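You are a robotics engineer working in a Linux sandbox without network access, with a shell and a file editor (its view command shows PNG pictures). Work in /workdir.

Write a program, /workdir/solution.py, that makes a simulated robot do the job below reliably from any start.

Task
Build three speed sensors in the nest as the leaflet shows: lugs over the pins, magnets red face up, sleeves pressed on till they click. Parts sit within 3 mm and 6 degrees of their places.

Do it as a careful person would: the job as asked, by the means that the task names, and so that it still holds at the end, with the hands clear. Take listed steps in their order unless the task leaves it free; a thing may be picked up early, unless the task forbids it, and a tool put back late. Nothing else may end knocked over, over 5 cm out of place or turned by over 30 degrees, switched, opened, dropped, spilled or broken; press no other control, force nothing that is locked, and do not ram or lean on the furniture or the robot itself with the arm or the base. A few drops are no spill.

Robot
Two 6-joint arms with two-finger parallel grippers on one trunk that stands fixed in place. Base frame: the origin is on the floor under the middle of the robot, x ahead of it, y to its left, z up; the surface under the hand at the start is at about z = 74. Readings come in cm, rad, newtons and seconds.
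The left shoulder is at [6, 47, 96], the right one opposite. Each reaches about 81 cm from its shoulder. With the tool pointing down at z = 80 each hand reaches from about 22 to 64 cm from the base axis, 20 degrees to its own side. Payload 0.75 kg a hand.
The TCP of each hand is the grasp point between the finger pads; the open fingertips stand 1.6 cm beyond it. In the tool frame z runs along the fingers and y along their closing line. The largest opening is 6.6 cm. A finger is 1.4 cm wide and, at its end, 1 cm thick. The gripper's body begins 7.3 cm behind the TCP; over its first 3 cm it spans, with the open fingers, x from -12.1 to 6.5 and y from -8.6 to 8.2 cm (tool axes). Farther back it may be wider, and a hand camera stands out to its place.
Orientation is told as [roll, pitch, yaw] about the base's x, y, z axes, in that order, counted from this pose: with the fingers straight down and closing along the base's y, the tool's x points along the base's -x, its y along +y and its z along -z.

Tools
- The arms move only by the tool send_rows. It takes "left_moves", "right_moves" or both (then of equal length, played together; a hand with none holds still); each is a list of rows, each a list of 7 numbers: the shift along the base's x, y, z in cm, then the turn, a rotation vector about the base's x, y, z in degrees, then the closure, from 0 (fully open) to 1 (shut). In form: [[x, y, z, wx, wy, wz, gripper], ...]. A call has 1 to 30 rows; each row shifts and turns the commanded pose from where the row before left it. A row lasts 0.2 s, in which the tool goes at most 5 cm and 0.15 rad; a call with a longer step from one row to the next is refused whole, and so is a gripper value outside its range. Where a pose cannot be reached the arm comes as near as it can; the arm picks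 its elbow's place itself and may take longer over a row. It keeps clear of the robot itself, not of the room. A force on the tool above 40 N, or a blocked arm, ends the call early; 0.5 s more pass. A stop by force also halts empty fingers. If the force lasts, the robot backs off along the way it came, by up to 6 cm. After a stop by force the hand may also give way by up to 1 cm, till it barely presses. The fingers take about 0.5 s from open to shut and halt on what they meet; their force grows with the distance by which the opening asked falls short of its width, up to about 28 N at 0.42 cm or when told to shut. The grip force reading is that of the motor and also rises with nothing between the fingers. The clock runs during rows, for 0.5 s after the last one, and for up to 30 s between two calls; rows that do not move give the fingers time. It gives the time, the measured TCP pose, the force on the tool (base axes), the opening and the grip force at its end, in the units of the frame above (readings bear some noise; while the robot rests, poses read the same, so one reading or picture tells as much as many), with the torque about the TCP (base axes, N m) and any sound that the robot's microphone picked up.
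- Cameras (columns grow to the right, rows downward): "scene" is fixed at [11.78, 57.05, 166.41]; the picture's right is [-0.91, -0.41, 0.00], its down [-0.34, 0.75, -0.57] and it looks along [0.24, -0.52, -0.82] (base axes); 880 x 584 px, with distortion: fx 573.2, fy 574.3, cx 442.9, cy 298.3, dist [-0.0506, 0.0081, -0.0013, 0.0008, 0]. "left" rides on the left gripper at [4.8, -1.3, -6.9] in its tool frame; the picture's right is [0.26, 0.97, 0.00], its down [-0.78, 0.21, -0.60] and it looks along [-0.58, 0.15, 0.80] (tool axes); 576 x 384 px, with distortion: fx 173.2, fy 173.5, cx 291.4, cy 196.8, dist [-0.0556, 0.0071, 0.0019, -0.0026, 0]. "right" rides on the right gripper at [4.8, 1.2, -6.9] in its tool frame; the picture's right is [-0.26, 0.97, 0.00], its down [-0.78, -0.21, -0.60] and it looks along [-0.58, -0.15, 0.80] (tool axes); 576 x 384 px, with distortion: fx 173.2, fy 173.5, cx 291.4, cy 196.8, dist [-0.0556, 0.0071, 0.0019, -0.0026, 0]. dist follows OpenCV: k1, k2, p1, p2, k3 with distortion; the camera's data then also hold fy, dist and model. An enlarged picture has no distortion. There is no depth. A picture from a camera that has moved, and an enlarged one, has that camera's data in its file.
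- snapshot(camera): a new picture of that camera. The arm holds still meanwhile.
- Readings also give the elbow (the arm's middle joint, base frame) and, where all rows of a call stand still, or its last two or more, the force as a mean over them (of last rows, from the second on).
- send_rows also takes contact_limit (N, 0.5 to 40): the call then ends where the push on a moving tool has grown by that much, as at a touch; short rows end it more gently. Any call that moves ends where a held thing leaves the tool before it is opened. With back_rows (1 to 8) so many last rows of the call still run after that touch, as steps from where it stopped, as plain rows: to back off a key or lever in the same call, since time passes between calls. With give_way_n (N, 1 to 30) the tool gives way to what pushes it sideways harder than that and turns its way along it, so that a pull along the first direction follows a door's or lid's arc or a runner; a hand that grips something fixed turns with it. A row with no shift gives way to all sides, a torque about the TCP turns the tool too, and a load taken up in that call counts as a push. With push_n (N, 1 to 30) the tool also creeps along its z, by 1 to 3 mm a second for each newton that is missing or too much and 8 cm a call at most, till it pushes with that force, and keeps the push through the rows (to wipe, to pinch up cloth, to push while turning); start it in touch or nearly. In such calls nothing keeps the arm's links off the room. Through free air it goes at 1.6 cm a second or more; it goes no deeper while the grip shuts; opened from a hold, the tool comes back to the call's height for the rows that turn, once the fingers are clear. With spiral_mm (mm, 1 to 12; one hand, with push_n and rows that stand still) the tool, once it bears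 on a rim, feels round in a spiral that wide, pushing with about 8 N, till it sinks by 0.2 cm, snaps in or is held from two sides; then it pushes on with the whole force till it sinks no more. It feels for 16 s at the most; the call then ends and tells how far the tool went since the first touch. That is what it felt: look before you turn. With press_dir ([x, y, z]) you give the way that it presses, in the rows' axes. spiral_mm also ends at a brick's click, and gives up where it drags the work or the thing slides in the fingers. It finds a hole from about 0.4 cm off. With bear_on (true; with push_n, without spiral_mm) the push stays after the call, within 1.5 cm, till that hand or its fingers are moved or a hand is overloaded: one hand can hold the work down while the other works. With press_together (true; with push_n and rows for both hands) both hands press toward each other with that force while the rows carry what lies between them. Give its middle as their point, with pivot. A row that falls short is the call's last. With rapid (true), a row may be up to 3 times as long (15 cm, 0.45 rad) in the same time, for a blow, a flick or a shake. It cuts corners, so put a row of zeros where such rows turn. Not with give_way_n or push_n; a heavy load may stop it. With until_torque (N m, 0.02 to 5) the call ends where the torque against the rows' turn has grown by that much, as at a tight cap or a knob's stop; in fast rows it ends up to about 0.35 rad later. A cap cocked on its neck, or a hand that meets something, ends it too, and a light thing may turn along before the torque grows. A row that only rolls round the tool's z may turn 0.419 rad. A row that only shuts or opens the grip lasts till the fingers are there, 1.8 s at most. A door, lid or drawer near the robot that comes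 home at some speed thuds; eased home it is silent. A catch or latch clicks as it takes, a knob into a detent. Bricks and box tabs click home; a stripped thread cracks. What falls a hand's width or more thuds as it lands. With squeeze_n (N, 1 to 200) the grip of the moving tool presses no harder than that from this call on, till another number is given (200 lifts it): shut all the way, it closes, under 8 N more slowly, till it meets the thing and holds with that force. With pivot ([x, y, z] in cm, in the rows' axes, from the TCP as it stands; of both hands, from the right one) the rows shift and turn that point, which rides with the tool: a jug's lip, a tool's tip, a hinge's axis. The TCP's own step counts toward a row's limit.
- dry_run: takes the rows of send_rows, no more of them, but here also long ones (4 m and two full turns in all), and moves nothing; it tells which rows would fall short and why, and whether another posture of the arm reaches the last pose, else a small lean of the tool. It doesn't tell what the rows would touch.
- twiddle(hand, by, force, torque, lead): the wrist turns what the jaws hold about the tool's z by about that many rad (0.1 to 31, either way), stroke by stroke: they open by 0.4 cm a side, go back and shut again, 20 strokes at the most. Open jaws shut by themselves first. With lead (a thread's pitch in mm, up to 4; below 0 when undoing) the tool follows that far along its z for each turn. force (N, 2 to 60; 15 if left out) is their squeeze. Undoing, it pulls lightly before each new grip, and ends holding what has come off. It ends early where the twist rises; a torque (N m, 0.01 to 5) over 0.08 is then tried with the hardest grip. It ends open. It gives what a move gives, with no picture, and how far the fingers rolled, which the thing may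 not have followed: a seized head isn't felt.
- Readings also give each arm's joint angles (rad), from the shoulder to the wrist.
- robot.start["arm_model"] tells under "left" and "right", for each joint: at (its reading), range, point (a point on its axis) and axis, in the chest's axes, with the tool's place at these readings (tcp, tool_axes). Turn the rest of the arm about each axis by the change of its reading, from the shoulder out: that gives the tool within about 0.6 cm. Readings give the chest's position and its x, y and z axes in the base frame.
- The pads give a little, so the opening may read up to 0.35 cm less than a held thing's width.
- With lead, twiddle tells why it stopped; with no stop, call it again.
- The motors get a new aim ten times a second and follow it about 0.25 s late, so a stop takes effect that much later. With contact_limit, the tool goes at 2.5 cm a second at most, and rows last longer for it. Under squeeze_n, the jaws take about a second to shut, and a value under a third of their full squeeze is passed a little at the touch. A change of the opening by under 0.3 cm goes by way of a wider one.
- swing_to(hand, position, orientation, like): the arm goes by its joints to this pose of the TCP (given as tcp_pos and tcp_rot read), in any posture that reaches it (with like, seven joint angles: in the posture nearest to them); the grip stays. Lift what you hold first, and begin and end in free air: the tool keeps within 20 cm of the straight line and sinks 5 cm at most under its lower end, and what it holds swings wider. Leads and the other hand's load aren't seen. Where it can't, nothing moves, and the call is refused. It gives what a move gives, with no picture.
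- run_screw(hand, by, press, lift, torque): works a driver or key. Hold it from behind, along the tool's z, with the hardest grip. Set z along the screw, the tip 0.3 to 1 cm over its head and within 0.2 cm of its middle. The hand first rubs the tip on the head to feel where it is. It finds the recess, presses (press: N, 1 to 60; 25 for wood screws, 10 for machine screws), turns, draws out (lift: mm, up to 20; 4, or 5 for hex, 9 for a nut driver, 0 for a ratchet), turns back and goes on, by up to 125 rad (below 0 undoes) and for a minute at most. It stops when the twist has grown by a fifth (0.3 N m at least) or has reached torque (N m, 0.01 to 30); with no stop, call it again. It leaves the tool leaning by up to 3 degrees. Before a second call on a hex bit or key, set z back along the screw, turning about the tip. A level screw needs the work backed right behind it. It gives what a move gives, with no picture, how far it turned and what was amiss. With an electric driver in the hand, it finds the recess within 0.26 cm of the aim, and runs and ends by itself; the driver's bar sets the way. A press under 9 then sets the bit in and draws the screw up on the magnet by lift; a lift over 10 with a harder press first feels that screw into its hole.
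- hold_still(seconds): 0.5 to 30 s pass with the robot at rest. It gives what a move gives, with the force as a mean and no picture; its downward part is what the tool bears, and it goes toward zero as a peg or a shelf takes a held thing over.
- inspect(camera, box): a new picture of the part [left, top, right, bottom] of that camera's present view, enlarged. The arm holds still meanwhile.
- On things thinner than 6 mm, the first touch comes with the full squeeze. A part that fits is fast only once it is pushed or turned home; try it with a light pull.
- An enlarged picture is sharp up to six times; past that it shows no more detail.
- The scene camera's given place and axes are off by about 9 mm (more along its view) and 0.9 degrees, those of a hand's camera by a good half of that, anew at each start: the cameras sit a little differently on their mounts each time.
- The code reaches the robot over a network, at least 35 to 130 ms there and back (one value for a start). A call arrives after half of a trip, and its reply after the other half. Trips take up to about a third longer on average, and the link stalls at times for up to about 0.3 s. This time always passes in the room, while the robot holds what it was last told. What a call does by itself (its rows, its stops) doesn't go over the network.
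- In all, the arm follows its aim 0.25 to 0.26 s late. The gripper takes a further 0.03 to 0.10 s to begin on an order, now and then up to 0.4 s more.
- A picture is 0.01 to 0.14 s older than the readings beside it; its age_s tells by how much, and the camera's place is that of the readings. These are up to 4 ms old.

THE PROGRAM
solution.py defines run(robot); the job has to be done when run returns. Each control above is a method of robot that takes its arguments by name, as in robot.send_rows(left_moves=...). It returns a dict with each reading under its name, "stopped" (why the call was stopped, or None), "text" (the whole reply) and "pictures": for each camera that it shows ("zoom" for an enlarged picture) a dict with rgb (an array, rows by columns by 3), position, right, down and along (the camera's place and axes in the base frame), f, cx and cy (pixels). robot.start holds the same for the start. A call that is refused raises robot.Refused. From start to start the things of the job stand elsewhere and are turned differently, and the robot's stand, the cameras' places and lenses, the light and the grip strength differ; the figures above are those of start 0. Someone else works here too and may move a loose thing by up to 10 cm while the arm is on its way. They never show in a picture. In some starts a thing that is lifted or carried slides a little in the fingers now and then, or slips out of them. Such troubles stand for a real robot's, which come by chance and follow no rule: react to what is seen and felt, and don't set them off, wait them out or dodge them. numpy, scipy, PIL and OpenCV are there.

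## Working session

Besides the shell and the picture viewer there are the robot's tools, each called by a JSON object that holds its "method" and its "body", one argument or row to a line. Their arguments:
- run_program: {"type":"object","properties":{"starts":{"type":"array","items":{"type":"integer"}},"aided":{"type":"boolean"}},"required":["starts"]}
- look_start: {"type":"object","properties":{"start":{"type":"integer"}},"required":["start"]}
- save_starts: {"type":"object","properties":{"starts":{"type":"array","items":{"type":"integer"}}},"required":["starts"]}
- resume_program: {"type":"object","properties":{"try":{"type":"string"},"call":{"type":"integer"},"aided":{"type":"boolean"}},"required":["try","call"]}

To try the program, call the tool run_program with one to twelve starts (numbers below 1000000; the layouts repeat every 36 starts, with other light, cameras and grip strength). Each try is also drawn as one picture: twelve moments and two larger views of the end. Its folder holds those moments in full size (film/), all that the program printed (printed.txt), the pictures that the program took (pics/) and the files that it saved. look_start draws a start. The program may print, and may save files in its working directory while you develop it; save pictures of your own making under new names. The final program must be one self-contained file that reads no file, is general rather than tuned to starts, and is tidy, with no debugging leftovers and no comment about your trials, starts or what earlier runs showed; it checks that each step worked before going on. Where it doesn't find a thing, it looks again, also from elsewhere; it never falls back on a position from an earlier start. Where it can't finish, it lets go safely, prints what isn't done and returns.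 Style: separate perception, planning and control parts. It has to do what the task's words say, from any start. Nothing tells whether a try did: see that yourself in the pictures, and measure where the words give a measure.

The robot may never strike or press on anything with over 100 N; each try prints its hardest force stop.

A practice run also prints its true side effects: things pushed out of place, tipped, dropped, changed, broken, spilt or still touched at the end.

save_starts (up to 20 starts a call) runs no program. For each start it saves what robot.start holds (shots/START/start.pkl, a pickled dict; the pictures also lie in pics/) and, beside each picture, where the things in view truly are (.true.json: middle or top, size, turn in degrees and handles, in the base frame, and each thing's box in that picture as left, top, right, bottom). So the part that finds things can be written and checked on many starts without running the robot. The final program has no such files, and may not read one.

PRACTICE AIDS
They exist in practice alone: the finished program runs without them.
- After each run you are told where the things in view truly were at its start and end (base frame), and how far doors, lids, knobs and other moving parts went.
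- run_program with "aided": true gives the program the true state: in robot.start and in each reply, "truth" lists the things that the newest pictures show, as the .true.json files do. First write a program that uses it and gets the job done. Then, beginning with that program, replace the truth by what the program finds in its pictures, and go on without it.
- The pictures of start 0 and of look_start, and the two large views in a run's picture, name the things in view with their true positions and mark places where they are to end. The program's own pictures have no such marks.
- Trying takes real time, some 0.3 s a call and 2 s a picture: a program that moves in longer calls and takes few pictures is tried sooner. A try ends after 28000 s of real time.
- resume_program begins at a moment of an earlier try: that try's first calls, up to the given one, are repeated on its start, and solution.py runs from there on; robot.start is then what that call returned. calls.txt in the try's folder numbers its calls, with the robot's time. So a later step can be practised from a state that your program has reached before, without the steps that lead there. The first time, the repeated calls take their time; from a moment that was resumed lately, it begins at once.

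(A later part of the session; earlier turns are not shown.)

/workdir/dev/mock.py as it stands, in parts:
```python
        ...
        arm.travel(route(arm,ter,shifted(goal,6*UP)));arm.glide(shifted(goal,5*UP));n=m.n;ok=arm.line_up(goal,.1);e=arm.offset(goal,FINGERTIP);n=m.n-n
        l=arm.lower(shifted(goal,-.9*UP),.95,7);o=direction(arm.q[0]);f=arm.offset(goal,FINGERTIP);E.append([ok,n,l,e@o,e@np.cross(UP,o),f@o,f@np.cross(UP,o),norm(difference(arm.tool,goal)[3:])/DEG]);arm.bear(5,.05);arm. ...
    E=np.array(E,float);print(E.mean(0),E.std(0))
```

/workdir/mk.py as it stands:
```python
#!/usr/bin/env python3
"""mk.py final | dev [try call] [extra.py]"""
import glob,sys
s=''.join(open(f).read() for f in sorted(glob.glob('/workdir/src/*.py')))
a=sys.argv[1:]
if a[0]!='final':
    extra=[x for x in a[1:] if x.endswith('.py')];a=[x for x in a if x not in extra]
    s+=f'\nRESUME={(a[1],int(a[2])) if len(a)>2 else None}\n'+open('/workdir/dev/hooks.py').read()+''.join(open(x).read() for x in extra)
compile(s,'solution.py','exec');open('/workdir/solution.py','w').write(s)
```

```bash
cd /workdir && cat src/d_models.py src/f_perception.py
```

```text
# ======================================================================================
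# MODELS: the parts, the fixtures and the hand
# ======================================================================================

TABLE = 74.0
NEST_TOP = TABLE + 2.5
POCKETS = (-7.5, 0.0, 7.5)      # along the nest's y
FULL_OPENING = 6.6


def head_solid():
    """Origin under the flange, pole along z, lug along -x."""
    lug = (-2.345, 0)
    creases = [teardrop(1.495, 0.79, 2.345, z) for z in (0, 0.9)]
    creases += [arc(r, z, 14, lug) for r in (0.328, 0.475) for z in (0, 0.9)]
    creases += [arc(0.941, 0.9, 24), arc(0.941, 2.16, 24), arc(0.297, 2.31, 10), arc(0.197, 5.0, 8)]
    creases += [rectangle(0.646, 0.845, 0.15, z, 0.25) for z in (-1.5, 0)]
    creases += [line([x, y, -1.5], [x, y, 0], 8) for x in (-0.606, 0.606) for y in (-0.805, 0.805)]
    bodies = [tube(1.495 - 0.705 * k, 0, 0.9, centre=(-2.345 * k, 0)) for k in np.linspace(0, 1, 5)]
    bodies += [tube(0.941, 0, 2.16), tube(0.79, 0, 2.31), tube(0.297, 0, 4.9), block(0.646, 0.845, -1.5, 0, 0.15)]
    walls = [(1.495, 0, 0.9, 0), (0.79, 0, 0.9, -2.345), (0.941, 0.9, 2.16, 0), (0.297, 2.31, 4.8, 0)]
    marks = {"dark": [arc(1.25, 0, 8), arc(1.25, 0.9, 8), arc(1.495, 0.45, 6, (0, 0), -1.8, 1.8),
                      arc(0.941, 1.6, 8), arc(0.6, 2.31, 4), rectangle(0.646, 0.845, 0.3, -0.8, 1)],
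             "brass": [arc(0.4, z, 6, lug) for z in (0, 0.9)]}
    return Solid(creases, bodies, walls, marks)


def ring_solid():
    creases = [arc(r, z, 40) for r in (0.985, 1.278) for z in (0, 0.8)] + [arc(1.356, z, 48) for z in (0.1, 0.7)]
    return Solid(creases, [tube(1.356, 0.1, 0.7, 0.985), tube(1.278, 0, 0.8, 0.985)], [(1.356, 0.1, 0.7, 0)],
                 {"green": [arc(1.12, z, 12) for z in (0, 0.8)]})


def magnet_solid():
    """The red face is on top."""
    creases = [arc(0.333, z, 20) for z in (0, 0.705, 0.8)] + [arc(0.85, z, 40) for z in (0.033, 0.705)]
    creases += [arc(0.817, z, 40) for z in (0, 0.8)]
    return Solid(creases, [tube(0.85, 0.033, 0.767, 0.333), tube(0.817, 0, 0.8, 0.333)], [(0.85, 0.033, 0.767, 0)],
                 {"red": [arc(0.6, 0.8, 12)], "dark": [arc(0.85, 0.35, 8), arc(0.6, 0, 12)]})


def coil_solid():
    creases = [arc(0.335, z, 20) for z in (0, 0.16, 1.44, 1.6)] + [arc(0.785, z, 40) for z in (0.16, 1.44)]
    creases += [arc(0.85, z, 40) for z in (0.04, 0.16, 1.44, 1.56)]
    bodies = [tube(0.85, 0.04, 0.16, 0.335), tube(0.85, 1.44, 1.56, 0.335), tube(0.785, 0, 1.6, 0.335)]
    marks = {"copper": [arc(0.785, z, 10) for z in (0.5, 1.1)], "pale": [arc(0.6, z, 8) for z in (0, 1.6)]}
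    return Solid(creases, bodies, [(0.785, 0.16, 1.44, 0)], marks)


def sleeve_solid():
    """Origin in the open end."""
    creases = [arc(1.232, z, 48) for z in (0, 0.54, 3.41)] + [arc(1.103, 3.56, 48), arc(0.99, 0, 40)]
    return Solid(creases, [tube(1.232, 0, 3.41, 0.99), tube(1.103, 3.36, 3.56)], [(1.232, 0, 3.41, 0)])


def nest_solid():
    """Origin in the mouth of the middle pocket; the pins lie along -x."""
    middle, tabs = (-0.8, 0), [(-0.8, -12.9), (-0.8, 12.9)]
    creases = [rectangle(5.0, 11.25, 0.6, 0, 0.45, middle), rectangle(5.48, 11.7, 0.8, -1.55, 0.9, middle)]
    for y in POCKETS:
        creases += [rectangle(0.84, 1.04, 0.3, 0, 0.2, (0, y)), rectangle(0.69, 0.89, 0.2, -0.18, 0.25, (0, y)),
                    arc(0.2, 0.76, 8, (-2.3, y))]
    creases += [arc(0.42, 0.07, 10, (x - 0.8, y)) for x in (-4, 4) for y in (-10.2, 10.2)]
    creases += [rectangle(1.2, 1.0, 0.1, -2.2, 0.7, tab) for tab in tabs]
    bodies = [block(5, 11.25, -2.5, 0, 0.6, middle), block(5.48, 11.7, -2.5, -1.55, 0.8, middle)]
    bodies += [block(1.2, 1.0, -2.5, -2.1, 0, tab) for tab in tabs] + [tube(0.55, -2.5, -1.7, 0, tab) for tab in tabs]
    bodies += [tube(0.2, 0, 0.76, 0, (-2.3, y)) for y in POCKETS]
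    pocket_floors = [[x, y + d, -0.1] for y in POCKETS for x in (-0.2, 0.2) for d in (-0.3, 0.3)]
    return Solid(creases, bodies, marks={"dark": [pocket_floors]}, skin=0.22)


def board_solid(depth, studs, rail=False):
    """A kit board with rows of three studs (x, radius), and maybe a rail with pockets."""
    rows = (-5.5, 0, 5.5)
    creases = [rectangle(depth / 2, 9, 0.8, 0.8, 0.7)]
    creases += [arc(r, 1.2, int(6 + 10 * r), (x, y)) for x, r in studs for y in rows]
    bodies = [block(depth / 2, 9, 0, 0.8, 0.8)] + [tube(r, 0, 1.2, 0, (x, y)) for x, r in studs for y in rows]
    if rail:
        creases += [rectangle(2.5, 8.5, 0.5, 2.5, 0.7, (5, 0))]
        creases += [rectangle(0.75, 0.95, 0.2, 2.5, 0.4, (5, y)) for y in rows]
        bodies += [block(2.5, 8.5, 0, 2.5, 0.5, (5, 0))]
    return Solid(creases, bodies, marks={"pale": [[[x, y, 0.8] for x in (-7, -2) for y in (-8, -3, 3, 8)]]}, skin=0.1)


def leaflet_solid():
    """Origin in the middle of its foot; it leans back along x."""
    top = np.array([14.0, 0, 26.3])
    creases = [line(-21 * EY + end, 21 * EY + end, 40) for end in (0 * top, top)]
    creases += [line(y * EY, y * EY + top, 24) for y in (-21, 21)]
    steps = np.linspace(0, 1, 21)[1:]
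    bodies = [block(0.6, 21, 0, k * top[2], 0, (k * top[0] - 0.6, 0)) for k in steps]
    bodies += [block(3, 21, 0, 0.5, 0, (16.4, 0))]
    marks = {"pale": [line(-20.2 * EY + k * top, 20.2 * EY + k * top, 28) for k in (0.03, 0.15, 0.35)],
             "blue": [line([x, -23, 0], [x, 23, 0], 30) for x in (-0.8, -2.5)]
             + [line([0, y, 0], [8, y, 0], 8) for y in (-24, -22, 22, 24)]}
    return Solid(creases, bodies, marks=marks, skin=1.0)


@dataclass(eq=False)
class Kind:
    """A kind of part. Heights are along its axis, or along the head's for `seat` and `mouth`."""
    name: str
    solid: Solid
    seat: float         # where its origin ends
    mouth: float        # where its origin is when it first meets what guides it
    holds: tuple        # where it can be gripped: (height, diameter, cost)
    face: tuple         # where it can be pressed: (height, opening of the fingers)
    round: bool = True
    reversible: bool = False


HEAD = Kind("head", head_solid(), 0.0, 1.5, ((1.6, 1.88, 0.0), (3.5, 0.6, 2.0)), (0.9, 2.3), round=False)
RING = Kind("ring", ring_solid(), 0.9, 2.31, ((0.4, 2.71, 0.0),), (0.8, 2.15), reversible=True)
MAGNET = Kind("magnet", magnet_solid(), 2.31, 5.0, ((0.4, 1.7, 0.0),), (0.8, 1.0))
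COIL = Kind("coil", coil_solid(), 3.11, 5.0, ((0.8, 1.64, 0.0),), (1.6, 1.0), reversible=True)
SLEEVE = Kind("sleeve", sleeve_solid(), 1.7, 4.71, ((1.7, 2.46, 0.0), (2.6, 2.46, 0.2)), (3.56, 0.3))
KINDS = (HEAD, RING, MAGNET, COIL, SLEEVE)      # in the leaflet's order
NEST, LEAFLET = nest_solid(), leaflet_solid()
BOARDS = (board_solid(16, [(-4.5, 0.22)], rail=True), board_solid(18, [(-6, 0.85), (0, 0.22), (6, 0.85)]))

FINGERTIP = np.array([0.32, 0, 1.56])       # midway between the tips' edges, in the tool's frame


def finger_section(opening, depth):
    """The span in x and in y of the finger on the +y side, `depth` behind its tip."""
    inner = opening / 2 + 0.099 * depth
    return (-0.18 - 0.359 * depth, 0.82 + 0.194 * depth), (inner, inner + 0.17 + 0.348 * depth)


def finger_corners(opening, depth):
    xs, ys = finger_section(opening, depth)
    return np.array([[x, y, FINGERTIP[2] - depth] for x in xs for y in ys])


def fingers_solid(opening):
    """The edges of both fingers that the hand's own camera sees."""
    tip, back = finger_corners(opening, 0), finger_corners(opening, 4)
    window = [[x, opening / 2 + 0.099 * depth, FINGERTIP[2] - depth]
              for x, depth in ((0.2, 1.8), (0.592, 3.8), (-0.524, 3.8))]
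    edges = np.vstack([line(tip[0], tip[2], 14), line(tip[2], back[2], 14), line(tip[0], back[0], 20),
                       line(tip[3], back[3], 20), line(window[0], window[1], 8), line(window[0], window[2], 8)])
    return Solid([edges, edges * [1, -1, 1, 1, -1, 1]], [tube(0.1, 0.5, 0.6)], skin=1.0)


def finger_hulls(opening, mount):
    """The fingers as convex hulls in the frame of a camera at `mount`."""
    tip, back = finger_corners(opening, 0), finger_corners(opening, 8.5)
    hulls = []
    for side in (1, -1):
        planes = ConvexHull(apply(inv(mount), np.vstack([tip, back]) * [1, side, 1])).equations
        hulls.append(np.unique(np.c_[planes[:, :3], 0.05 - planes[:, 3]].round(4), axis=0))
    return hulls


def box_points(xs, ys, z, step):
    """Points round the rim of a level rectangle."""
    x, y = grid(*(np.linspace(a, b, int(np.ceil((b - a) / step)) + 1) for a, b in (xs, ys)))
    rim = np.isin(x, xs) | np.isin(y, ys)
    return np.c_[x, y, np.full(len(x), z)][rim]


@functools.lru_cache(maxsize=64)
def hand_points(opening):
    """Points on the fingertips, on the rest of the fingers and on the hand's body."""
    def fingers(depths, step):
        one = np.vstack([box_points(*finger_section(opening, d), FINGERTIP[2] - d, step) for d in depths])
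        return np.vstack([one, one * [1, -1, 1]])

    blocks = [((-3.5, 3.5), (-8.6, 8.6), (-7.3, -10.5)), ((-1, 1), (-6, 6), (-7.3,)),
              ((3.5, 6.5), (-2.5, 2.5), (-6.0, -9.0)), ((-12.1, -5.5), (-2.5, 2.5), (-8.5, -13.5)),
              ((-4, 4), (-4, 4), (-14, -19, -24))]
    body = np.vstack([box_points(xs, ys, z, 2.9 if z > -12 else 4) for xs, ys, zs in blocks for z in zs])
    return fingers((0, 0.45, 0.9), 0.55), fingers((1.6, 2.6, 3.8, 5.2, 6.8), 1.4), body


# ======================================================================================
# PERCEPTION: the robot's own errors, the fixtures and the parts
# ======================================================================================

@dataclass(eq=False)
class Thing:
    """Something that stands on the bench; parts have a kind."""
    solid: Solid
    T: np.ndarray
    kind: Kind = None

    @property
    def middle(self):
        return apply(self.T, self.solid.middle)


def white_balance(rgb):
    """Gains that give the table, the background of this picture, its usual blue."""
    logs = np.log(np.asarray(rgb, float)[::4, ::4].reshape(-1, 3) + 8)
    logs = logs[logs.max(1) > np.percentile(logs.max(1), 70) - 0.5]
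    blueness = logs[:, 2] - logs[:, 0]
    table = logs[(blueness >= np.percentile(blueness, 50)) & (blueness <= np.percentile(blueness, 85))]
    cast = np.median(table - table[:, 1:2], 0) - [-0.22, 0, 0.16]
    return np.exp(-np.clip(cast, -0.15, 0.15)).astype(np.float32)


def fit_mount(picture, opening, mount):
    """The camera's true place on the hand, from a picture of the fingers; None if in doubt."""
    poses = [shifted(inv(mount), dz * UP) for dz in np.arange(-1.2, 1.3, 0.3)]
    view, fingers = View(picture, np.eye(4)), fingers_solid(opening)
    fits = [hunt([view], fingers, [T], 1.2, 0.1, 1, (1.0, 0.012)) for T in poses]
    best = max(fits, key=lambda fit: fit.edges)
    best = refine([view], fingers, best.T, (6, 4, 3, 2), (1.0, 0.012))
    return inv(best.T) if best.edges > 0.8 else None


def fit_nest(view, guess, radius):
    """The nest in one picture, near a guess; None if in doubt."""
    turns, lifts = grid(np.arange(-9, 10, 3) * DEG, (-1.5, 0, 1.5)) if radius > 3 else (np.zeros(1), np.zeros(1))
    poses = pose(spin(2, turns) @ guess[:3, :3], guess[:3, 3] + lifts[:, None] * UP)
    fit = hunt([view], NEST, poses, radius, 0.4, 3, (2, 0.1))
    return fit.T if fit.edges > 0.62 and fit.count > 170 else None


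def fit_calibrations(sightings):
    """The calibrations and the level nest that best explain the sightings.

    sightings: for each side, a list of (joint readings, the nest in the tool's frame).
    """
    sides = [side for side in sightings if sightings[side]]
    data = [[np.array(column) for column in zip(*sightings[side])] for side in sides]
    first = forward(SHOULDERS[sides[0]], data[0][0][0]) @ data[0][1][0]

    def unpack(x):
        nest = pose(spin(2, 0.05 * x[2]), [*(first[:2, 3] + 5 * x[:2]), NEST_TOP])
        return nest, [Calibration(SHOULDERS[side], values)
                      for side, values in zip(sides, x[3:].reshape(len(sides), -1))]

    def misfits(x):
        nest, calibrations = unpack(x)
        gaps = [difference(c.tool(q) @ seen, nest) for c, (q, seen) in zip(calibrations, data)]
        return np.r_[(np.vstack(gaps) / [0.07, 0.07, 0.07, 0.003, 0.003, 0.002]).ravel(), x]

    x = least_squares(misfits, np.zeros(3 + len(sides) * len(Calibration.USUAL)), max_nfev=5).x
    nest, calibrations = unpack(least_squares(misfits, x, loss="soft_l1", f_scale=2, max_nfev=5).x)
    return nest, dict(zip(sides, calibrations))


def fit_leaflet(views):
    """The leaflet, by its pale sheet and the blue table round its foot; None if in doubt."""
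    x, y, turn = grid(np.arange(50, 82, 1.0), np.arange(-24, 25, 1.5), np.arange(-24, 25, 3) * DEG)
    poses = pose(spin(2, turn), np.c_[x, y, np.full(len(x), TABLE)]).astype(np.float32)
    score = np.zeros(len(poses))
    for view in views:
        small = cv2.resize(view.image, None, fx=0.25, fy=0.25, interpolation=cv2.INTER_AREA)
        shares = colour_shares(small, view.bright)
        paper = (shares["pale"] - shares["blue"]).astype(np.float32)
        for name, sign in (("pale", 1), ("blue", -1)):
            local = view.local(apply(poses, LEAFLET.marks[name][::2]))
            u = view.pixels(local)
            shown = (u > 0).all(-1) & (u < view.size).all(-1) & (local[..., 2] > 1)
            score += sign * (sample(paper, (u - 1.5) / 4) * shown).sum(1)
    fit = refine(views, LEAFLET, poses[score.argmax()].astype(float), (24, 16, 10, 6, 4, 3),
                 (2, 2, 0.3, 0.005, 0.02, 0.08), 0.3)
    return levelled(fit.T, TABLE) if fit.colour > 0.7 and fit.count > 30 else None


class Mosaic:
    """Pictures of the table, laid side by side on one grid."""
    CELL, CORNER, SHAPE, SPAN = 0.4, np.array([-12.0, -96.0]), (290, 480), 60

    def __init__(self, views):
        self.views, self.tiles = views, []
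        for view in views:
            middle = np.round((view.target[:2] - self.CORNER) / self.CELL).astype(int)
            middle = np.clip(middle, self.SPAN, np.array(self.SHAPE) - self.SPAN - 1)
            plane = pose(None, [*self.place(middle)[:2], TABLE + 0.6])
            window = tuple(slice(m - self.SPAN, m + self.SPAN + 1) for m in middle)
            self.tiles.append((Sheet(view, plane, [(self.SPAN - 0.5) * self.CELL] * 2, self.CELL), window))

    @classmethod
    def cells(cls, places):
        return tuple(np.round((places[..., :2] - cls.CORNER) / cls.CELL).astype(int).T)

    @classmethod
    def place(cls, cell):
        xy = cls.CORNER + cls.CELL * np.asarray(cell)
        return np.concatenate([xy, np.full(xy.shape[:-1] + (1,), TABLE)], -1)

    @classmethod
    def places(cls):
        return cls.place(np.stack(np.indices(cls.SHAPE), -1))

    def merged(self, layer):
        """The greatest value, cell by cell, that `layer` gives for any sheet."""
        total = np.zeros(self.SHAPE, np.float32)
        for sheet, window in self.tiles:
            total[window] = np.maximum(total[window], layer(sheet) * sheet.valid)
        return total

    def mean(self, layer, size):
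        return cv2.blur(layer, (round(size / self.CELL) | 1,) * 2)

    def outside(self, sheet, things, whole=True, margin=0.8):
        """1 where a sheet shows none of the things or, if not `whole`, none of their edges."""
        covered = np.zeros(sheet.valid.shape, np.uint8)
        for thing in things:
            points = apply(thing.T, thing.solid.creases[:, :3])
            if thing.kind is None:
                points = np.vstack([points - np.minimum(drop, points[:, 2:] - TABLE) * UP for drop in (0, 1, 2, 30)])
            cells = np.round(sheet.cells(points) + sheet.middle).astype(np.int32)
            if whole:
                cv2.fillConvexPoly(covered, cv2.convexHull(cells[:, ::-1].copy()), 1)
            else:
                covered[tuple(cells[((cells >= 0) & (cells < len(covered))).all(1)].T)] = 1
        return 1 - cv2.dilate(covered, disc(round(margin / self.CELL))).astype(np.float32)

    def table(self):
        """1 on the table top."""
        bare = (self.merged(lambda sheet: sheet.colours["blue"]) > 0.6).astype(np.uint8)
        count, labels, stats, middles = cv2.connectedComponentsWithStats(cv2.erode(bare, disc(1)))
        pieces = [k for k in range(1, count) if stats[k, 4] > 300 and abs(self.place(middles[k][::-1])[1]) < 52]
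        top = np.zeros(self.SHAPE, np.uint8)
        if pieces:
            cv2.fillConvexPoly(top, cv2.convexHull(cv2.findNonZero(np.isin(labels, pieces).astype(np.uint8))), 1)
        return top

    def boards(self, known):
        """The kit boards: pale plates that are none of the known things."""
        pale = self.merged(lambda sheet: sheet.colours["pale"] * self.outside(sheet, known)) * self.table()
        plates, found, spent = self.mean(pale, 15), {}, []
        while len(found) < len(BOARDS) and len(spent) < 4:
            share, place = self.peak(plates, spent, 14)
            if share < 0.4:
                break
            spent.append(place)
            views = sorted(self.views, key=lambda view: norm(view.target - place))[:3]
            poses = pose(spin(2, np.arange(-28, 29, 4) * DEG), place)
            fits = {solid: hunt(views, solid, poses, 4, 0.4, 2, (2, 2, 0.2, 0.01, 0.01, 0.1), slack=0.15)
                    for solid in BOARDS if solid not in found}
            solid = max(fits, key=lambda s: fits[s].merit)
            if fits[solid].merit > 0.4:
                found[solid] = Thing(solid, levelled(fits[solid].T, TABLE))
        return list(found.values())

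    def unseen(self):
        return 1 - self.merged(lambda sheet: 1)

    def hints(self, plates, solids, region):
        """How strongly each cell of a region hints at an unknown part, given the plates on which
        parts may lie and the other known things."""
        total = np.zeros(self.SHAPE, np.float32)
        for sheet, window in self.tiles:
            colours = sheet.colours
            odd = self.outside(sheet, plates, False, 1.2) * (2 * np.abs(sheet.field) + colours["dark"]) \
                + self.outside(sheet, plates) * (1 - colours["blue"]) \
                + 3 * (colours["red"] + colours["green"] + colours["copper"])
            odd = (odd * self.outside(sheet, solids) * sheet.valid * region[window]).astype(np.float32)
            total[window] = np.maximum(total[window], self.mean(odd, 2.4) - self.mean(odd, 12))
        return total

    def peak(self, layer, spent, radius):
        """The highest value of a layer and its place, leaving out the surroundings of spent places."""
        layer = layer.copy()
        for place in spent:
            cell = np.round((place[:2] - self.CORNER) / self.CELL).astype(int)
            cv2.circle(layer, (int(cell[1]), int(cell[0])), round(radius / self.CELL), 0, -1)
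        cell = np.unravel_index(layer.argmax(), self.SHAPE)
        return layer[cell], self.place(cell)


def attitudes(kind, upright):
    """Axes that a part may have: standing, or tilted and lying in every direction."""
    turns = np.arange(0, 360, 15) * DEG
    if upright:
        R = spin(2, turns[:1] if kind.round else turns)
        return R if kind.reversible or not kind.round else np.vstack([R, R @ spin(0, np.pi)])
    if not kind.round:
        turn, tilt, roll = grid(turns, np.array([25, 50, 75, 100]) * DEG, turns[::2])
    else:
        turn, tilt, roll = grid(turns, np.array([25, 55, 90]) * DEG, [0.0])
    return spin(2, turn) @ spin(1, tilt) @ spin(2, roll)


def identify(views, place, floors, kinds):
    """The part that close pictures show near a place, standing on one of the floors; or None."""
    sheets = [Sheet(view, pose(None, [*place[:2], floors[0] + 0.8]), (2.5, 2.5), 0.15) for view in views]
    area = {name: min(sheet.colours[name].sum() for sheet in sheets[:2]) * 0.15 ** 2 for name in sheets[0].colours}
    hinted = {RING: area["green"] > 0.3, MAGNET: area["red"] + area["dark"] > 0.3, COIL: area["copper"] > 0.02 or area["pale"] > 0.5,
              HEAD: area["dark"] > 2, SLEEVE: True}
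    best = (Fit(None), None)
    for upright in (True, False):
        for kind in (kind for kind in kinds if hinted[kind]):
            poses = [kind.solid.resting(R, place, floor) for R in attitudes(kind, upright)
                     for floor in (floors if upright else floors[:1])]
            fit = hunt(views, kind.solid, poses, 2.4, 0.18, 4 if upright else 8)
            best = max(best, (fit, kind), key=lambda pair: pair[0].merit)
        if best[0].merit > 0.55:
            break
    return best


def righted(kind, T):
    """A part's pose with its axis exactly vertical if it is nearly so, and pointing up if it may."""
    if kind.reversible and T[2, 2] < 0:
        T = flipped(kind, T)
    tilt = between(T[:3, 2], UP * np.sign(T[2, 2]))
    return turned(T, tilt, apply(T, kind.solid.middle)) if norm(tilt) < 4 * DEG else T


def track(views, thing, radius, spread):
    """The fit of a thing close to where it is thought to be."""
    if thing.solid.radius < 6:
        return hunt(views, thing.solid, [thing.T], radius, 0.1, 1, spread)
    wide = radius * views[0].scale(views[0].target)
    return refine(views, thing.solid, thing.T, [max(wide * share, 2) for share in (1, 0.6, 0.35, 0.2, 0.1, 0)], spread)


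def fit_held(view, kind, tool, held):
    """The fit of a part between the fingers; it may have slid, or turned about the line of the grip."""
    T, grip, axes = tool @ held, apply(tool, FINGERTIP), view.T[:3, :3]
    fit = hunt([view], kind.solid, [T], 0.3, 0.07, 1, (0.3, 0.05), axes)
    if fit.merit < 0.58:
        poses = [shifted(turned(T, tool[:3, 1] * a * DEG, grip), tool[:3, 2] * d)
                 for a in (0, -10, 10, -22, 22, -38, 38, -60, 60, -85, 85) for d in (-0.3, 0, 0.4)]
        moved = hunt([view], kind.solid, poses, 0.7, 0.09, 8, (0.4, 0.15), axes)
        fit = moved if moved.merit > fit.merit + 0.05 else fit
    if kind.round:
        fit.T = pose(rot(between(T[:3, 2], fit.T[:3, 2])) @ T[:3, :3], fit.T[:3, 3])
    return fit


def fit_station(view, station, stack):
    """The fit of the head in a station, behind the parts that have been put on it."""
    solid = functools.reduce(lambda both, kind: both.behind(kind.solid, kind.seat), stack[1:], HEAD.solid)
    return track([view], Thing(solid, station), 0.8, (0.5, 0.5, 0.15, 0.004, 0.004, 0.05))


def fit_top(view, head, stack):
    """The fit of the top part of a stack, at any height on the head's axis, or else cocked on it."""
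    *below, top = stack

    def hidden(height):
        return functools.reduce(lambda both, kind: both.behind(kind.solid, kind.seat - height), below, top.solid)

    fits = [refine([view], hidden(z), head @ pose(None, z * UP), (5, 3, 2), (0.03, 0.03, 0.2, 0.03, 0.03, 0.01))
            for z in np.arange(top.seat, top.mouth + 0.3, 0.25)]
    best = max(fits, key=lambda fit: fit.merit)
    if best.merit < 0.55:
        height = top.mouth - 0.35
        poses = [head @ pose(rot(tilt * DEG * direction(way)), height * UP)
                 for tilt in (10, 20, 32) for way in np.arange(0, 360, 30) * DEG]
        cocked = hunt([view], hidden(height), poses, 0.7, 0.1, 6, (0.4, 0.15), view.T[:3, :3])
        best = cocked if cocked.merit > best.merit + 0.1 else best
    return best
```

```bash
cd /workdir && export OMP_NUM_THREADS=1 && sed -i 's/l=arm.lower(shifted(goal,-.9\*UP),.95,7)/l=arm.ease_in(shifted(goal,-.9*UP),.65,FINGERTIP)/' dev/mock.py && python3 dev/mock.py && ./mk.py dev && cat src/a_geom.py | head -120
```

```text
[-0.045 -0.094  0.979] [-20.032 -18.447   0.157]
[ 0.05   7.025 -0.16  -0.016 -0.001 -0.04  -0.001  0.543] [0.024 2.454 0.067 0.047 0.024 0.065 0.028 0.289]
import copy
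import functools
import itertools
from dataclasses import dataclass

import cv2
import numpy as np
from scipy.optimize import least_squares
from scipy.spatial import ConvexHull
from scipy.spatial.transform import Rotation

# ======================================================================================
# GEOMETRY: poses are 4 x 4 matrices, lengths cm, angles rad
# ======================================================================================

EX, EY, UP = np.eye(3)
DEG = np.pi / 180


def unit(v):
    v = np.asarray(v, float)
    return v / (np.linalg.norm(v, axis=-1, keepdims=True) + 1e-12)


def norm(v):
    return float(np.linalg.norm(v))


def rot(vector):
    return cv2.Rodrigues(np.asarray(vector, float))[0]


def rotvec(R):
    return Rotation.from_matrix(R).as_rotvec()


def pose(R=None, p=(0, 0, 0)):
    """One pose, or an array of poses from arrays of axes and places."""
    R, p = np.eye(3) if R is None else np.asarray(R), np.asarray(p, float)
    T = np.zeros(np.broadcast_shapes(R.shape[:-2], p.shape[:-1]) + (4, 4))
    T[..., :3, :3], T[..., :3, 3], T[..., 3, 3] = R, p, 1
    return T


def inv(T):
    return pose(T[:3, :3].T, -T[:3, :3].T @ T[:3, 3])


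def apply(T, points):
    origin = T[..., :3, 3]
    return np.asarray(points, float) @ np.swapaxes(T[..., :3, :3], -1, -2) \
        + (origin if T.ndim == 2 else origin[..., None, :])


def shifted(T, shift):
    return pose(T[..., :3, :3], T[..., :3, 3] + shift)


def turned(T, vector, about):
    R = rot(vector)
    return pose(R @ T[:3, :3], about + R @ (T[:3, 3] - about))


def between(a, b):
    """Rotation vector of the shortest turn that takes direction a to direction b."""
    axis = np.cross(unit(a), unit(b))
    if norm(axis) < 1e-9:
        axis = np.cross(a, EX if abs(unit(a)[0]) < 0.9 else EY) * 1e-9
    return axis / norm(axis) * np.arctan2(norm(axis), unit(a) @ unit(b))


def angle(a, b):
    return float(np.arccos(np.clip(unit(a) @ unit(b), -1, 1)))


def heading(v):
    return float(np.arctan2(v[1], v[0]))


def direction(azimuth):
    return np.array([np.cos(azimuth), np.sin(azimuth), 0.0])


def difference(A, B):
    """Shift and turn (six numbers, outer axes) that take pose B to pose A."""
    turn = rotvec(A[..., :3, :3] @ np.swapaxes(B[..., :3, :3], -1, -2))
    return np.concatenate([A[..., :3, 3] - B[..., :3, 3], turn], -1)


def nudged(T, step):
    return pose(rot(step[3:]) @ T[:3, :3], T[:3, 3] + step[:3])


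def levelled(T, height):
    """A pose set upright at a given height."""
    return pose(spin(2, heading(T[:3, 0])), [*T[:2, 3], height])


def disc(radius):
    return cv2.getStructuringElement(cv2.MORPH_ELLIPSE, (2 * radius + 1,) * 2)


def grid(*axes):
    """Every combination of the values, as one flat array for each axis."""
    return [a.ravel() for a in np.meshgrid(*axes, indexing="ij")]
```

{"method": "run_program", "body": {
  "starts": [0,2,5,6,12,15,1,4]
}}

```text
start 0: the program ran to its end; ended at 1644 s after 1081 calls; force stops 0; side effects: none; picture: runs/022_start0/film.png
truly, at the start (base frame, cm): sensor head middle [56.1, 39.6, 77.2], turned 117.0 degrees; seal ring middle [57.5, -6.5, 74.4], turned -167.0 degrees; ring magnet middle [47.3, 41.6, 74.4], turned -155.0 degrees; copper coil middle [27.1, -39.4, 74.8], turned 85.0 degrees; sensor head middle [55.7, 15.2, 77.2], turned 30.0 degrees; seal ring middle [30.2, -13.0, 74.4], turned -173.0 degrees; ring magnet middle [48.5, -5.2, 74.4], turned 179.0 degrees; copper coil middle [52.8, 7.5, 74.8], turned -8.0 degrees; sensor head middle [27.9, 39.0, 77.2], turned 88.0 degrees; seal ring middle [29.7, -1.5, 74.4], turned 157.0 degrees; ring magnet middle [32.6, 27.5, 75.2], turned 139.0 degrees; copper coil middle [55.1, -1.3, 74.8], turned -89.0 degrees; sensor sleeve middle [26.8, -22.1, 75.8], turned 98.0 degrees; sensor sleeve middle [37.8, -12.9, 75.8], turned -88.0 degrees; sensor sleeve middle [50.0, -9.7, 75.8], turned -36.0 degrees; coil kit board middle [39.5, -25.5, 74.6], turned -90.0 degrees
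truly, at the end (base frame, cm): sensor head middle [40.4, 2.0, 78.1], turned -90.0 degrees; seal ring middle [41.2, 2.1, 77.7], turned -119.0 degrees; ring magnet middle [41.3, 2.0, 79.1], turned 125.0 degrees; sensor head middle [40.4, 9.5, 78.2], turned -90.0 degrees; seal ring middle [41.3, -5.4, 77.7], turned 171.0 degrees; copper coil middle [41.2, 9.4, 80.3], turned -7.0 degrees; sensor head middle [40.5, -5.5, 78.1], turned -90.0 degrees; seal ring middle [41.2, 9.5, 77.7], turned 174.0 degrees; ring magnet middle [41.2, 9.4, 79.1], turned 129.0 degrees; copper coil middle [41.3, 2.0, 80.3], turned -64.0 degrees; sensor sleeve middle [41.3, -5.5, 79.9], turned 91.0 degrees; sensor sleeve middle [41.3, 2.0, 79.9], turned -73.0 degrees; sensor sleeve middle [41.3, 9.5, 79.9], turned -45.0 degrees; head kit board middle [39.5, 29.5, 75.2], turned -90.0 degrees; coil kit board middle [39.5, -25.5, 74.6], turned -90.0 degrees
Sensor 2: the coil is not in its place.
Sensor 1 is built.
Sensor 2 is built.
Sensor 3 is built.

start 2: the program ran to its end; ended at 1067 s after 545 calls; force stops 0; side effects: none; picture: runs/022_start2/film.png
truly, at the start (base frame, cm): sensor head middle [31.1, 29.5, 77.2], turned -33.0 degrees; seal ring middle [58.0, -14.9, 74.4], turned -27.0 degrees; ring magnet middle [34.1, 19.6, 74.4], turned -117.0 degrees; copper coil middle [57.0, -38.6, 74.8], turned -49.0 degrees; sensor head middle [34.4, 7.2, 77.2], turned -170.0 degrees; seal ring middle [32.4, -12.1, 74.4], turned -4.0 degrees; ring magnet middle [66.0, 26.6, 74.4], turned 175.0 degrees; copper coil middle [45.7, -15.4, 75.5], turned 30.0 degrees; sensor head middle [55.0, 9.6, 77.2], turned 178.0 degrees; seal ring middle [56.4, 0.6, 74.4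], turned 103.0 degrees; ring magnet middle [44.6, 23.1, 75.2], turned -46.0 degrees; copper coil middle [40.8, -47.8, 74.8], turned 176.0 degrees; sensor sleeve middle [50.5, -46.3, 75.8], turned -119.0 degrees; sensor sleeve middle [63.9, -30.1, 75.8], turned -67.0 degrees; sensor sleeve middle [44.5, -33.2, 76.6], turned 148.0 degrees; coil kit board middle [44.5, -30.5, 74.6], turned -90.0 degrees
truly, at the end (base frame, cm): sensor head middle [45.5, -3.0, 78.2], turned -91.0 degrees; seal ring middle [46.3, -3.0, 77.7], turned -11.0 degrees; ring magnet middle [34.1, 19.6, 74.4], turned -117.0 degrees; copper coil middle [57.0, -38.6, 74.8], turned -49.0 degrees; sensor head middle [45.5, -10.5, 78.2], turned -90.0 degrees; seal ring middle [46.4, -10.5, 77.7], turned -19.0 degrees; copper coil middle [45.7, -15.4, 75.5], turned 30.0 degrees; sensor head middle [45.5, 4.5, 78.2], turned -90.0 degrees; seal ring middle [56.4, 0.6, 74.4], turned 103.0 degrees; ring magnet middle [44.6, 23.1, 75.2], turned -46.0 degrees; copper coil middle [40.8, -47.8, 74.8], turned 176.0 degrees; sensor sleeve middle [50.5, -46.3, 75.8], turned -119.0 degrees; sensor sleeve middle [63.9, -30.1, 75.8], turned -67.0 degrees; sensor sleeve middle [44.5, -33.2, 76.6], turned 148.0 degrees; coil kit board middle [44.5, -30.5, 74.6], turned -90.0 degrees; head kit board middle [44.8, 26.4, 75.2], turned -91.0 degrees
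Setback: no grip on a ring leads to its place
Setback: no grip on a ring leads to its place
Setback: no grip on a ring leads to its place
Setback: no grip on a ring leads to its place
Setback: no grip on a ring leads to its place
Setback: no grip on a ring leads to its place
Setback: no grip on a ring leads to its place
Setback: no grip on a ring leads to its place
Setback: no grip on a ring leads to its place
Not finished: dev limit
Sensor 1 lacks magnet, coil, sleeve.
Sensor 2 lacks magnet, coil, sleeve.
Sensor 3 lacks ring, magnet, coil, sleeve.

start 5: the program ran to its end; ended at 1494 s after 934 calls; force stops 0; side effects: none; picture: runs/022_start5/film.png
truly, at the start (base frame, cm): sensor head middle [53.5, 15.0, 77.2], turned 35.0 degrees; seal ring middle [27.4, -31.7, 74.4], turned 115.0 degrees; ring magnet middle [38.8, 46.9, 74.4], turned -74.0 degrees; copper coil middle [50.4, -11.5, 74.8], turned 18.0 degrees; sensor head middle [53.6, -2.5, 77.2], turned 93.0 degrees; seal ring middle [57.3, 3.1, 74.4], turned 5.0 degrees; ring magnet middle [37.6, 20.2, 75.2], turned 96.0 degrees; copper coil middle [31.4, 8.1, 74.8], turned -52.0 degrees; sensor head middle [30.3, 42.9, 77.2], turned 5.0 degrees; seal ring middle [65.3, -15.9, 74.4], turned 26.0 degrees; ring magnet middle [63.6, 38.6, 74.4], turned -129.0 degrees; copper coil middle [57.9, -24.7, 74.8], turned -140.0 degrees; sensor sleeve middle [46.1, -40.5, 75.8], turned -108.0 degrees; sensor sleeve middle [27.3, -25.0, 75.8], turned -23.0 degrees; sensor sleeve middle [31.3, -7.2, 75.8], turned 34.0 degrees; coil kit board middle [39.5, -25.5, 74.6], turned -90.0 degrees
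truly, at the end (base frame, cm): sensor head middle [40.4, 2.0, 78.2], turned -90.0 degrees; seal ring middle [41.3, -5.5, 77.7], turned 119.0 degrees; ring magnet middle [41.3, 9.5, 79.1], turned -117.0 degrees; sensor head middle [40.4, -5.5, 78.2], turned -90.0 degrees; seal ring middle [41.3, 9.5, 77.7], turned -85.0 degrees; ring magnet middle [41.3, 2.0, 79.1], turned 66.0 degrees; copper coil middle [41.3, 9.5, 80.3], turned -36.0 degrees; sensor head middle [40.5, 9.5, 78.1], turned -90.0 degrees; seal ring middle [41.2, 1.9, 77.7], turned 120.0 degrees; sensor sleeve middle [41.3, 2.0, 79.9], turned -15.0 degrees; sensor sleeve middle [41.3, -5.5, 79.9], turned -27.0 degrees; sensor sleeve middle [41.3, 9.5, 79.9], turned 50.0 degrees; head kit board middle [37.6, 28.6, 75.2], turned -90.0 degrees; coil kit board middle [39.5, -25.5, 74.6], turned -90.0 degrees
Sensor 1 is built.
Sensor 2 is built.
Sensor 3 is built.

start 6: the program ran to its end; ended at 1317 s after 878 calls; force stops 0; side effects: none; picture: runs/022_start6/film.png
truly, at the start (base frame, cm): sensor head middle [49.0, 34.8, 78.0], turned -112.0 degrees; seal ring middle [32.6, -25.0, 74.4], turned -137.0 degrees; ring magnet middle [32.2, 15.1, 74.4], turned 90.0 degrees; copper coil middle [34.7, -7.0, 74.8], turned -19.0 degrees; sensor head middle [32.8, 4.7, 77.2], turned 119.0 degrees; seal ring middle [63.6, -8.2, 74.4], turned -161.0 degrees; ring magnet middle [44.7, 42.8, 74.4], turned -76.0 degrees; copper coil middle [33.3, -12.3, 74.8], turned 31.0 degrees; sensor head middle [33.9, 30.8, 77.2], turned -66.0 degrees; seal ring middle [56.3, -31.0, 74.4], turned -74.0 degrees; ring magnet middle [33.9, 37.7, 74.4], turned -44.0 degrees; copper coil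 middle [37.8, -13.4, 74.8], turned 70.0 degrees; sensor sleeve middle [67.7, -32.9, 75.8], turned 27.0 degrees; sensor sleeve middle [56.6, -7.3, 75.8], turned -132.0 degrees; sensor sleeve middle [41.5, -39.6, 75.8], turned -123.0 degrees; coil kit board middle [44.5, -25.5, 74.6], turned -90.0 degrees
truly, at the end (base frame, cm): sensor head middle [45.5, 2.0, 78.1], turned -90.0 degrees; seal ring middle [46.3, 2.0, 77.7], turned -48.0 degrees; ring magnet middle [46.3, 2.1, 79.1], turned 50.0 degrees; copper coil middle [46.2, 9.5, 80.3], turned -5.0 degrees; sensor head middle [45.5, -5.5, 78.1], turned -89.0 degrees; seal ring middle [46.3, 9.5, 77.7], turned 167.0 degrees; ring magnet middle [46.3, 9.5, 79.1], turned -115.0 degrees; copper coil middle [46.4, -5.4, 80.3], turned 22.0 degrees; sensor head middle [45.4, 9.5, 78.2], turned -90.0 degrees; seal ring middle [46.3, -5.4, 77.7], turned -44.0 degrees; ring magnet middle [46.3, -5.4, 79.1], turned 138.0 degrees; copper coil middle [46.3, 2.1, 80.3], turned 30.0 degrees; sensor sleeve middle [46.3, 2.0, 79.9], turned 58.0 degrees; sensor sleeve middle [46.3, 9.5, 79.9], turned -162.0 degrees; sensor sleeve middle [46.3, -5.4, 79.9], turned -123.0 degrees; coil kit board middle [44.5, -25.5, 74.6], turned -90.0 degrees
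Sensor 1 is built.
Sensor 2 is built.
Sensor 3 is built.

start 12: the program ran to its end; ended at 1196 s after 619 calls; force stops 0; side effects: none; picture: runs/022_start12/film.png
truly, at the start (base frame, cm): sensor head middle [41.6, 39.7, 77.2], turned 176.0 degrees; seal ring middle [32.6, -33.4, 74.4], turned -123.0 degrees; ring magnet middle [34.4, 5.7, 74.4], turned 119.0 degrees; copper coil middle [46.7, -36.7, 75.6], turned 119.0 degrees; sensor head middle [57.4, 2.5, 77.2], turned 56.0 degrees; seal ring middle [36.8, -45.7, 74.4], turned 74.0 degrees; ring magnet middle [33.6, -5.7, 74.4], turned 114.0 degrees; copper coil middle [53.6, -45.1, 74.8], turned -132.0 degrees; sensor head middle [34.1, 31.5, 77.2], turned -163.0 degrees; seal ring middle [55.4, -11.1, 74.4], turned -18.0 degrees; ring magnet middle [60.3, 35.1, 74.4], turned -72.0 degrees; copper coil middle [31.9, -23.9, 74.8], turned -64.0 degrees; sensor sleeve middle [66.2, -33.0, 75.8], turned 126.0 degrees; sensor sleeve middle [35.4, -15.3, 75.8], turned -147.0 degrees; sensor sleeve middle [57.4, -22.2, 75.8], turned 91.0 degrees; head kit board middle [44.5, 24.5, 75.2], turned -90.0 degrees
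truly, at the end (base frame, cm): sensor head middle [45.4, -3.0, 78.2], turned -90.0 degrees; seal ring middle [46.3, -10.5, 77.7], turned -108.0 degrees; ring magnet middle [34.4, 5.7, 74.4], turned 119.0 degrees; copper coil middle [46.7, -36.7, 75.6], turned 119.0 degrees; sensor head middle [45.5, -10.5, 78.2], turned -90.0 degrees; seal ring middle [34.9, -0.1, 74.4], turned 48.0 degrees; ring magnet middle [33.6, -5.7, 74.4], turned 114.0 degrees; copper coil middle [53.6, -45.1, 74.8], turned -132.0 degrees; sensor head middle [54.8, 12.2, 74.9], turned 174.0 degrees; seal ring middle [46.3, -3.0, 77.7], turned -61.0 degrees; ring magnet middle [60.3, 35.1, 74.4], turned -72.0 degrees; copper coil middle [31.9, -23.9, 74.8], turned -64.0 degrees; sensor sleeve middle [66.2, -33.0, 75.8], turned 126.0 degrees; sensor sleeve middle [35.4, -15.3, 75.8], turned -147.0 degrees; sensor sleeve middle [57.4, -22.2, 75.8], turned 91.0 degrees; coil kit board middle [44.5, -30.5, 74.6], turned -90.0 degrees
Sensor 3: the ring is not in its place.
Setback: sensor 3 does not look as it should
Sensor 3: the head is not in its place.
Setback: no grip on a head leads to its place
Setback: no grip on a head leads to its place
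Setback: no grip on a head leads to its place
Setback: no grip on a head leads to its place
Setback: no grip on a head leads to its place
Setback: no grip on a head leads to its place
Setback: no grip on a head leads to its place
Setback: no grip on a head leads to its place
Not finished: dev limit
Sensor 1 lacks magnet, coil, sleeve.
Sensor 2 lacks magnet, coil, sleeve.
Sensor 3 lacks head, ring, magnet, coil, sleeve.

start 15: the program ran to its end; ended at 1366 s after 811 calls; force stops 0; side effects: none; picture: runs/022_start15/film.png
truly, at the start (base frame, cm): sensor head middle [62.4, 9.9, 77.2], turned -24.0 degrees; seal ring middle [53.2, -31.5, 75.2], turned 143.0 degrees; ring magnet middle [54.4, 5.5, 74.4], turned -168.0 degrees; copper coil middle [54.1, -47.5, 74.8], turned 119.0 degrees; sensor head middle [63.6, -5.9, 77.2], turned 78.0 degrees; seal ring middle [40.3, -3.0, 74.4], turned 21.0 degrees; ring magnet middle [35.0, 22.3, 74.4], turned 57.0 degrees; copper coil middle [35.0, -30.4, 74.8], turned 3.0 degrees; sensor head middle [51.7, 35.8, 77.2], turned 49.0 degrees; seal ring middle [61.3, -18.9, 74.4], turned -173.0 degrees; ring magnet middle [38.6, 31.2, 74.4], turned 29.0 degrees; copper coil middle [65.9, -15.2, 74.8], turned 27.0 degrees; sensor sleeve middle [57.9, -41.6, 76.6], turned 162.0 degrees; sensor sleeve middle [37.1, -42.3, 75.8], turned -83.0 degrees; sensor sleeve middle [64.8, -37.0, 75.8], turned 162.0 degrees; coil kit board middle [49.5, -35.5, 74.6], turned -90.0 degrees
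truly, at the end (base frame, cm): sensor head middle [50.5, -15.5, 78.2], turned -90.0 degrees; seal ring middle [51.3, -7.9, 77.7], turned 173.0 degrees; ring magnet middle [54.8, 5.1, 74.4], turned -171.0 degrees; copper coil middle [54.1, -47.5, 74.8], turned 119.0 degrees; sensor head middle [50.5, -8.0, 78.2], turned -89.0 degrees; seal ring middle [51.3, -15.5, 77.7], turned 11.0 degrees; ring magnet middle [51.2, -0.4, 79.1], turned 160.0 degrees; copper coil middle [35.0, -30.4, 74.8], turned 3.0 degrees; sensor head middle [50.4, -0.5, 78.2], turned -90.0 degrees; seal ring middle [51.3, -0.4, 77.7], turned -143.0 degrees; ring magnet middle [51.3, -8.0, 79.1], turned 154.0 degrees; copper coil middle [65.9, -15.2, 74.8], turned 27.0 degrees; sensor sleeve middle [57.9, -41.6, 76.6], turned 162.0 degrees; sensor sleeve middle [37.1, -42.3, 75.8], turned -83.0 degrees; sensor sleeve middle [64.8, -37.0, 75.8], turned 162.0 degrees; coil kit board middle [49.5, -35.5, 74.6], turned -90.0 degrees
Setback: there is no room for the fingers
Setback: no grip on a magnet leads to its place
Setback: no grip on a magnet leads to its place
Setback: no grip on a magnet leads to its place
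Setback: no grip on a magnet leads to its place
Setback: no grip on a magnet leads to its place
Setback: no grip on a magnet leads to its place
Setback: no grip on a magnet leads to its place
Setback: no grip on a magnet leads to its place
Not finished: dev limit
Sensor 1 lacks magnet, coil, sleeve.
Sensor 2 lacks coil, sleeve.
Sensor 3 lacks coil, sleeve.

start 1: the program ran to its end; ended at 1327 s after 885 calls; force stops 0; side effects: none; picture: runs/022_start1/film.png
truly, at the start (base frame, cm): sensor head middle [54.7, 21.6, 77.2], turned 19.0 degrees; seal ring middle [29.6, -6.5, 74.4], turned 9.0 degrees; ring magnet middle [50.7, 0.3, 74.4], turned -56.0 degrees; copper coil middle [32.8, -13.7, 74.8], turned 137.0 degrees; sensor head middle [45.6, 34.6, 77.2], turned -101.0 degrees; seal ring middle [32.1, -51.0, 74.4], turned -150.0 degrees; ring magnet middle [30.5, 35.9, 74.4], turned -113.0 degrees; copper coil middle [53.8, -13.5, 74.8], turned -7.0 degrees; sensor head middle [27.4, 8.3, 77.2], turned 166.0 degrees; seal ring middle [57.9, -9.6, 74.4], turned -176.0 degrees; ring magnet middle [33.7, 7.6, 74.4], turned 122.0 degrees; copper coil middle [57.1, -17.8, 74.8], turned -76.0 degrees; sensor sleeve middle [44.2, -21.5, 75.2], turned -105.0 degrees; sensor sleeve middle [52.0, -48.5, 75.8], turned -105.0 degrees; sensor sleeve middle [56.1, -4.0, 75.8], turned 16.0 degrees; head kit board middle [39.5, 19.5, 75.2], turned -90.0 degrees
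truly, at the end (base frame, cm): sensor head middle [40.4, -8.0, 78.1], turned -90.0 degrees; seal ring middle [41.3, -8.0, 77.7], turned -5.0 degrees; copper coil middle [41.2, -8.0, 80.3], turned -178.0 degrees; sensor head middle [40.4, -0.5, 78.2], turned -90.0 degrees; seal ring middle [41.2, -15.6, 77.7], turned -91.0 degrees; ring magnet middle [41.2, -0.6, 79.1], turned 126.0 degrees; sensor head middle [40.4, -15.5, 78.2], turned -90.0 degrees; seal ring middle [41.2, -0.5, 77.7], turned -162.0 degrees; ring magnet middle [41.2, -15.6, 79.1], turned 109.0 degrees; sensor sleeve middle [41.3, -15.6, 79.9], turned -32.0 degrees; sensor sleeve middle [41.3, -8.0, 79.9], turned -60.0 degrees; sensor sleeve middle [41.3, -0.5, 79.9], turned 1.0 degrees; coil kit board middle [39.5, -35.5, 74.6], turned -90.0 degrees; head kit board middle [39.5, 19.5, 75.2], turned -90.0 degrees
Setback: a coil is not where it was seen
Sensor 1 is built.
Sensor 2 is built.
Sensor 3 is built.

start 4: the program ran to its end; ended at 1092 s after 351 calls; force stops 0; side effects: none; picture: runs/022_start4/film.png
truly, at the start (base frame, cm): sensor head middle [48.5, 34.0, 77.2], turned 166.0 degrees; seal ring middle [36.1, -27.7, 75.2], turned 50.0 degrees; ring magnet middle [40.4, 6.7, 74.4], turned -53.0 degrees; copper coil middle [54.2, -18.8, 74.8], turned 103.0 degrees; sensor head middle [34.8, 2.7, 74.9], turned -164.0 degrees; seal ring middle [45.1, -27.1, 75.2], turned -16.0 degrees; ring magnet middle [32.1, -10.0, 74.4], turned -11.0 degrees; copper coil middle [59.1, -22.6, 74.8], turned -79.0 degrees; sensor head middle [30.8, 12.0, 77.2], turned 177.0 degrees; seal ring middle [57.2, -35.8, 74.4], turned -66.0 degrees; ring magnet middle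 [33.8, 28.8, 74.4], turned 153.0 degrees; copper coil middle [40.3, -51.6, 74.8], turned 98.0 degrees; sensor sleeve middle [34.1, -20.3, 75.8], turned 106.0 degrees; sensor sleeve middle [61.2, -41.8, 75.8], turned -25.0 degrees; sensor sleeve middle [47.4, -48.7, 75.8], turned -31.0 degrees; coil kit board middle [44.5, -35.5, 74.6], turned -90.0 degrees
truly, at the end (base frame, cm): sensor head middle [45.4, -0.5, 78.2], turned -90.0 degrees; seal ring middle [36.1, -27.7, 75.2], turned 50.0 degrees; ring magnet middle [40.4, 6.7, 74.4], turned -53.0 degrees; copper coil middle [54.2, -18.8, 74.8], turned 103.0 degrees; sensor head middle [34.8, 2.7, 74.9], turned -164.0 degrees; seal ring middle [45.1, -27.1, 75.2], turned -16.0 degrees; ring magnet middle [32.1, -10.0, 74.4], turned -11.0 degrees; copper coil middle [59.1, -22.6, 74.8], turned -79.0 degrees; sensor head middle [45.5, -15.5, 78.2], turned -89.0 degrees; seal ring middle [57.2, -35.8, 74.4], turned -66.0 degrees; ring magnet middle [33.8, 28.8, 74.4], turned 153.0 degrees; copper coil middle [40.3, -51.6, 74.8], turned 98.0 degrees; sensor sleeve middle [34.1, -20.3, 75.8], turned 106.0 degrees; sensor sleeve middle [61.2, -41.8, 75.8], turned -25.0 degrees; sensor sleeve middle [47.4, -48.7, 75.8], turned -31.0 degrees; coil kit board middle [44.5, -35.5, 74.6], turned -90.0 degrees
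Setback: no grip on a head leads to its place
Setback: no grip on a head leads to its place
Setback: no grip on a head leads to its place
Setback: no grip on a head leads to its place
Setback: no grip on a head leads to its place
Setback: no grip on a head leads to its place
Setback: no grip on a head leads to its place
Setback: no grip on a head leads to its place
Setback: no grip on a head leads to its place
Not finished: dev limit
Sensor 1 lacks ring, magnet, coil, sleeve.
Sensor 2 lacks head, ring, magnet, coil, sleeve.
Sensor 3 lacks ring, magnet, coil, sleeve.
```

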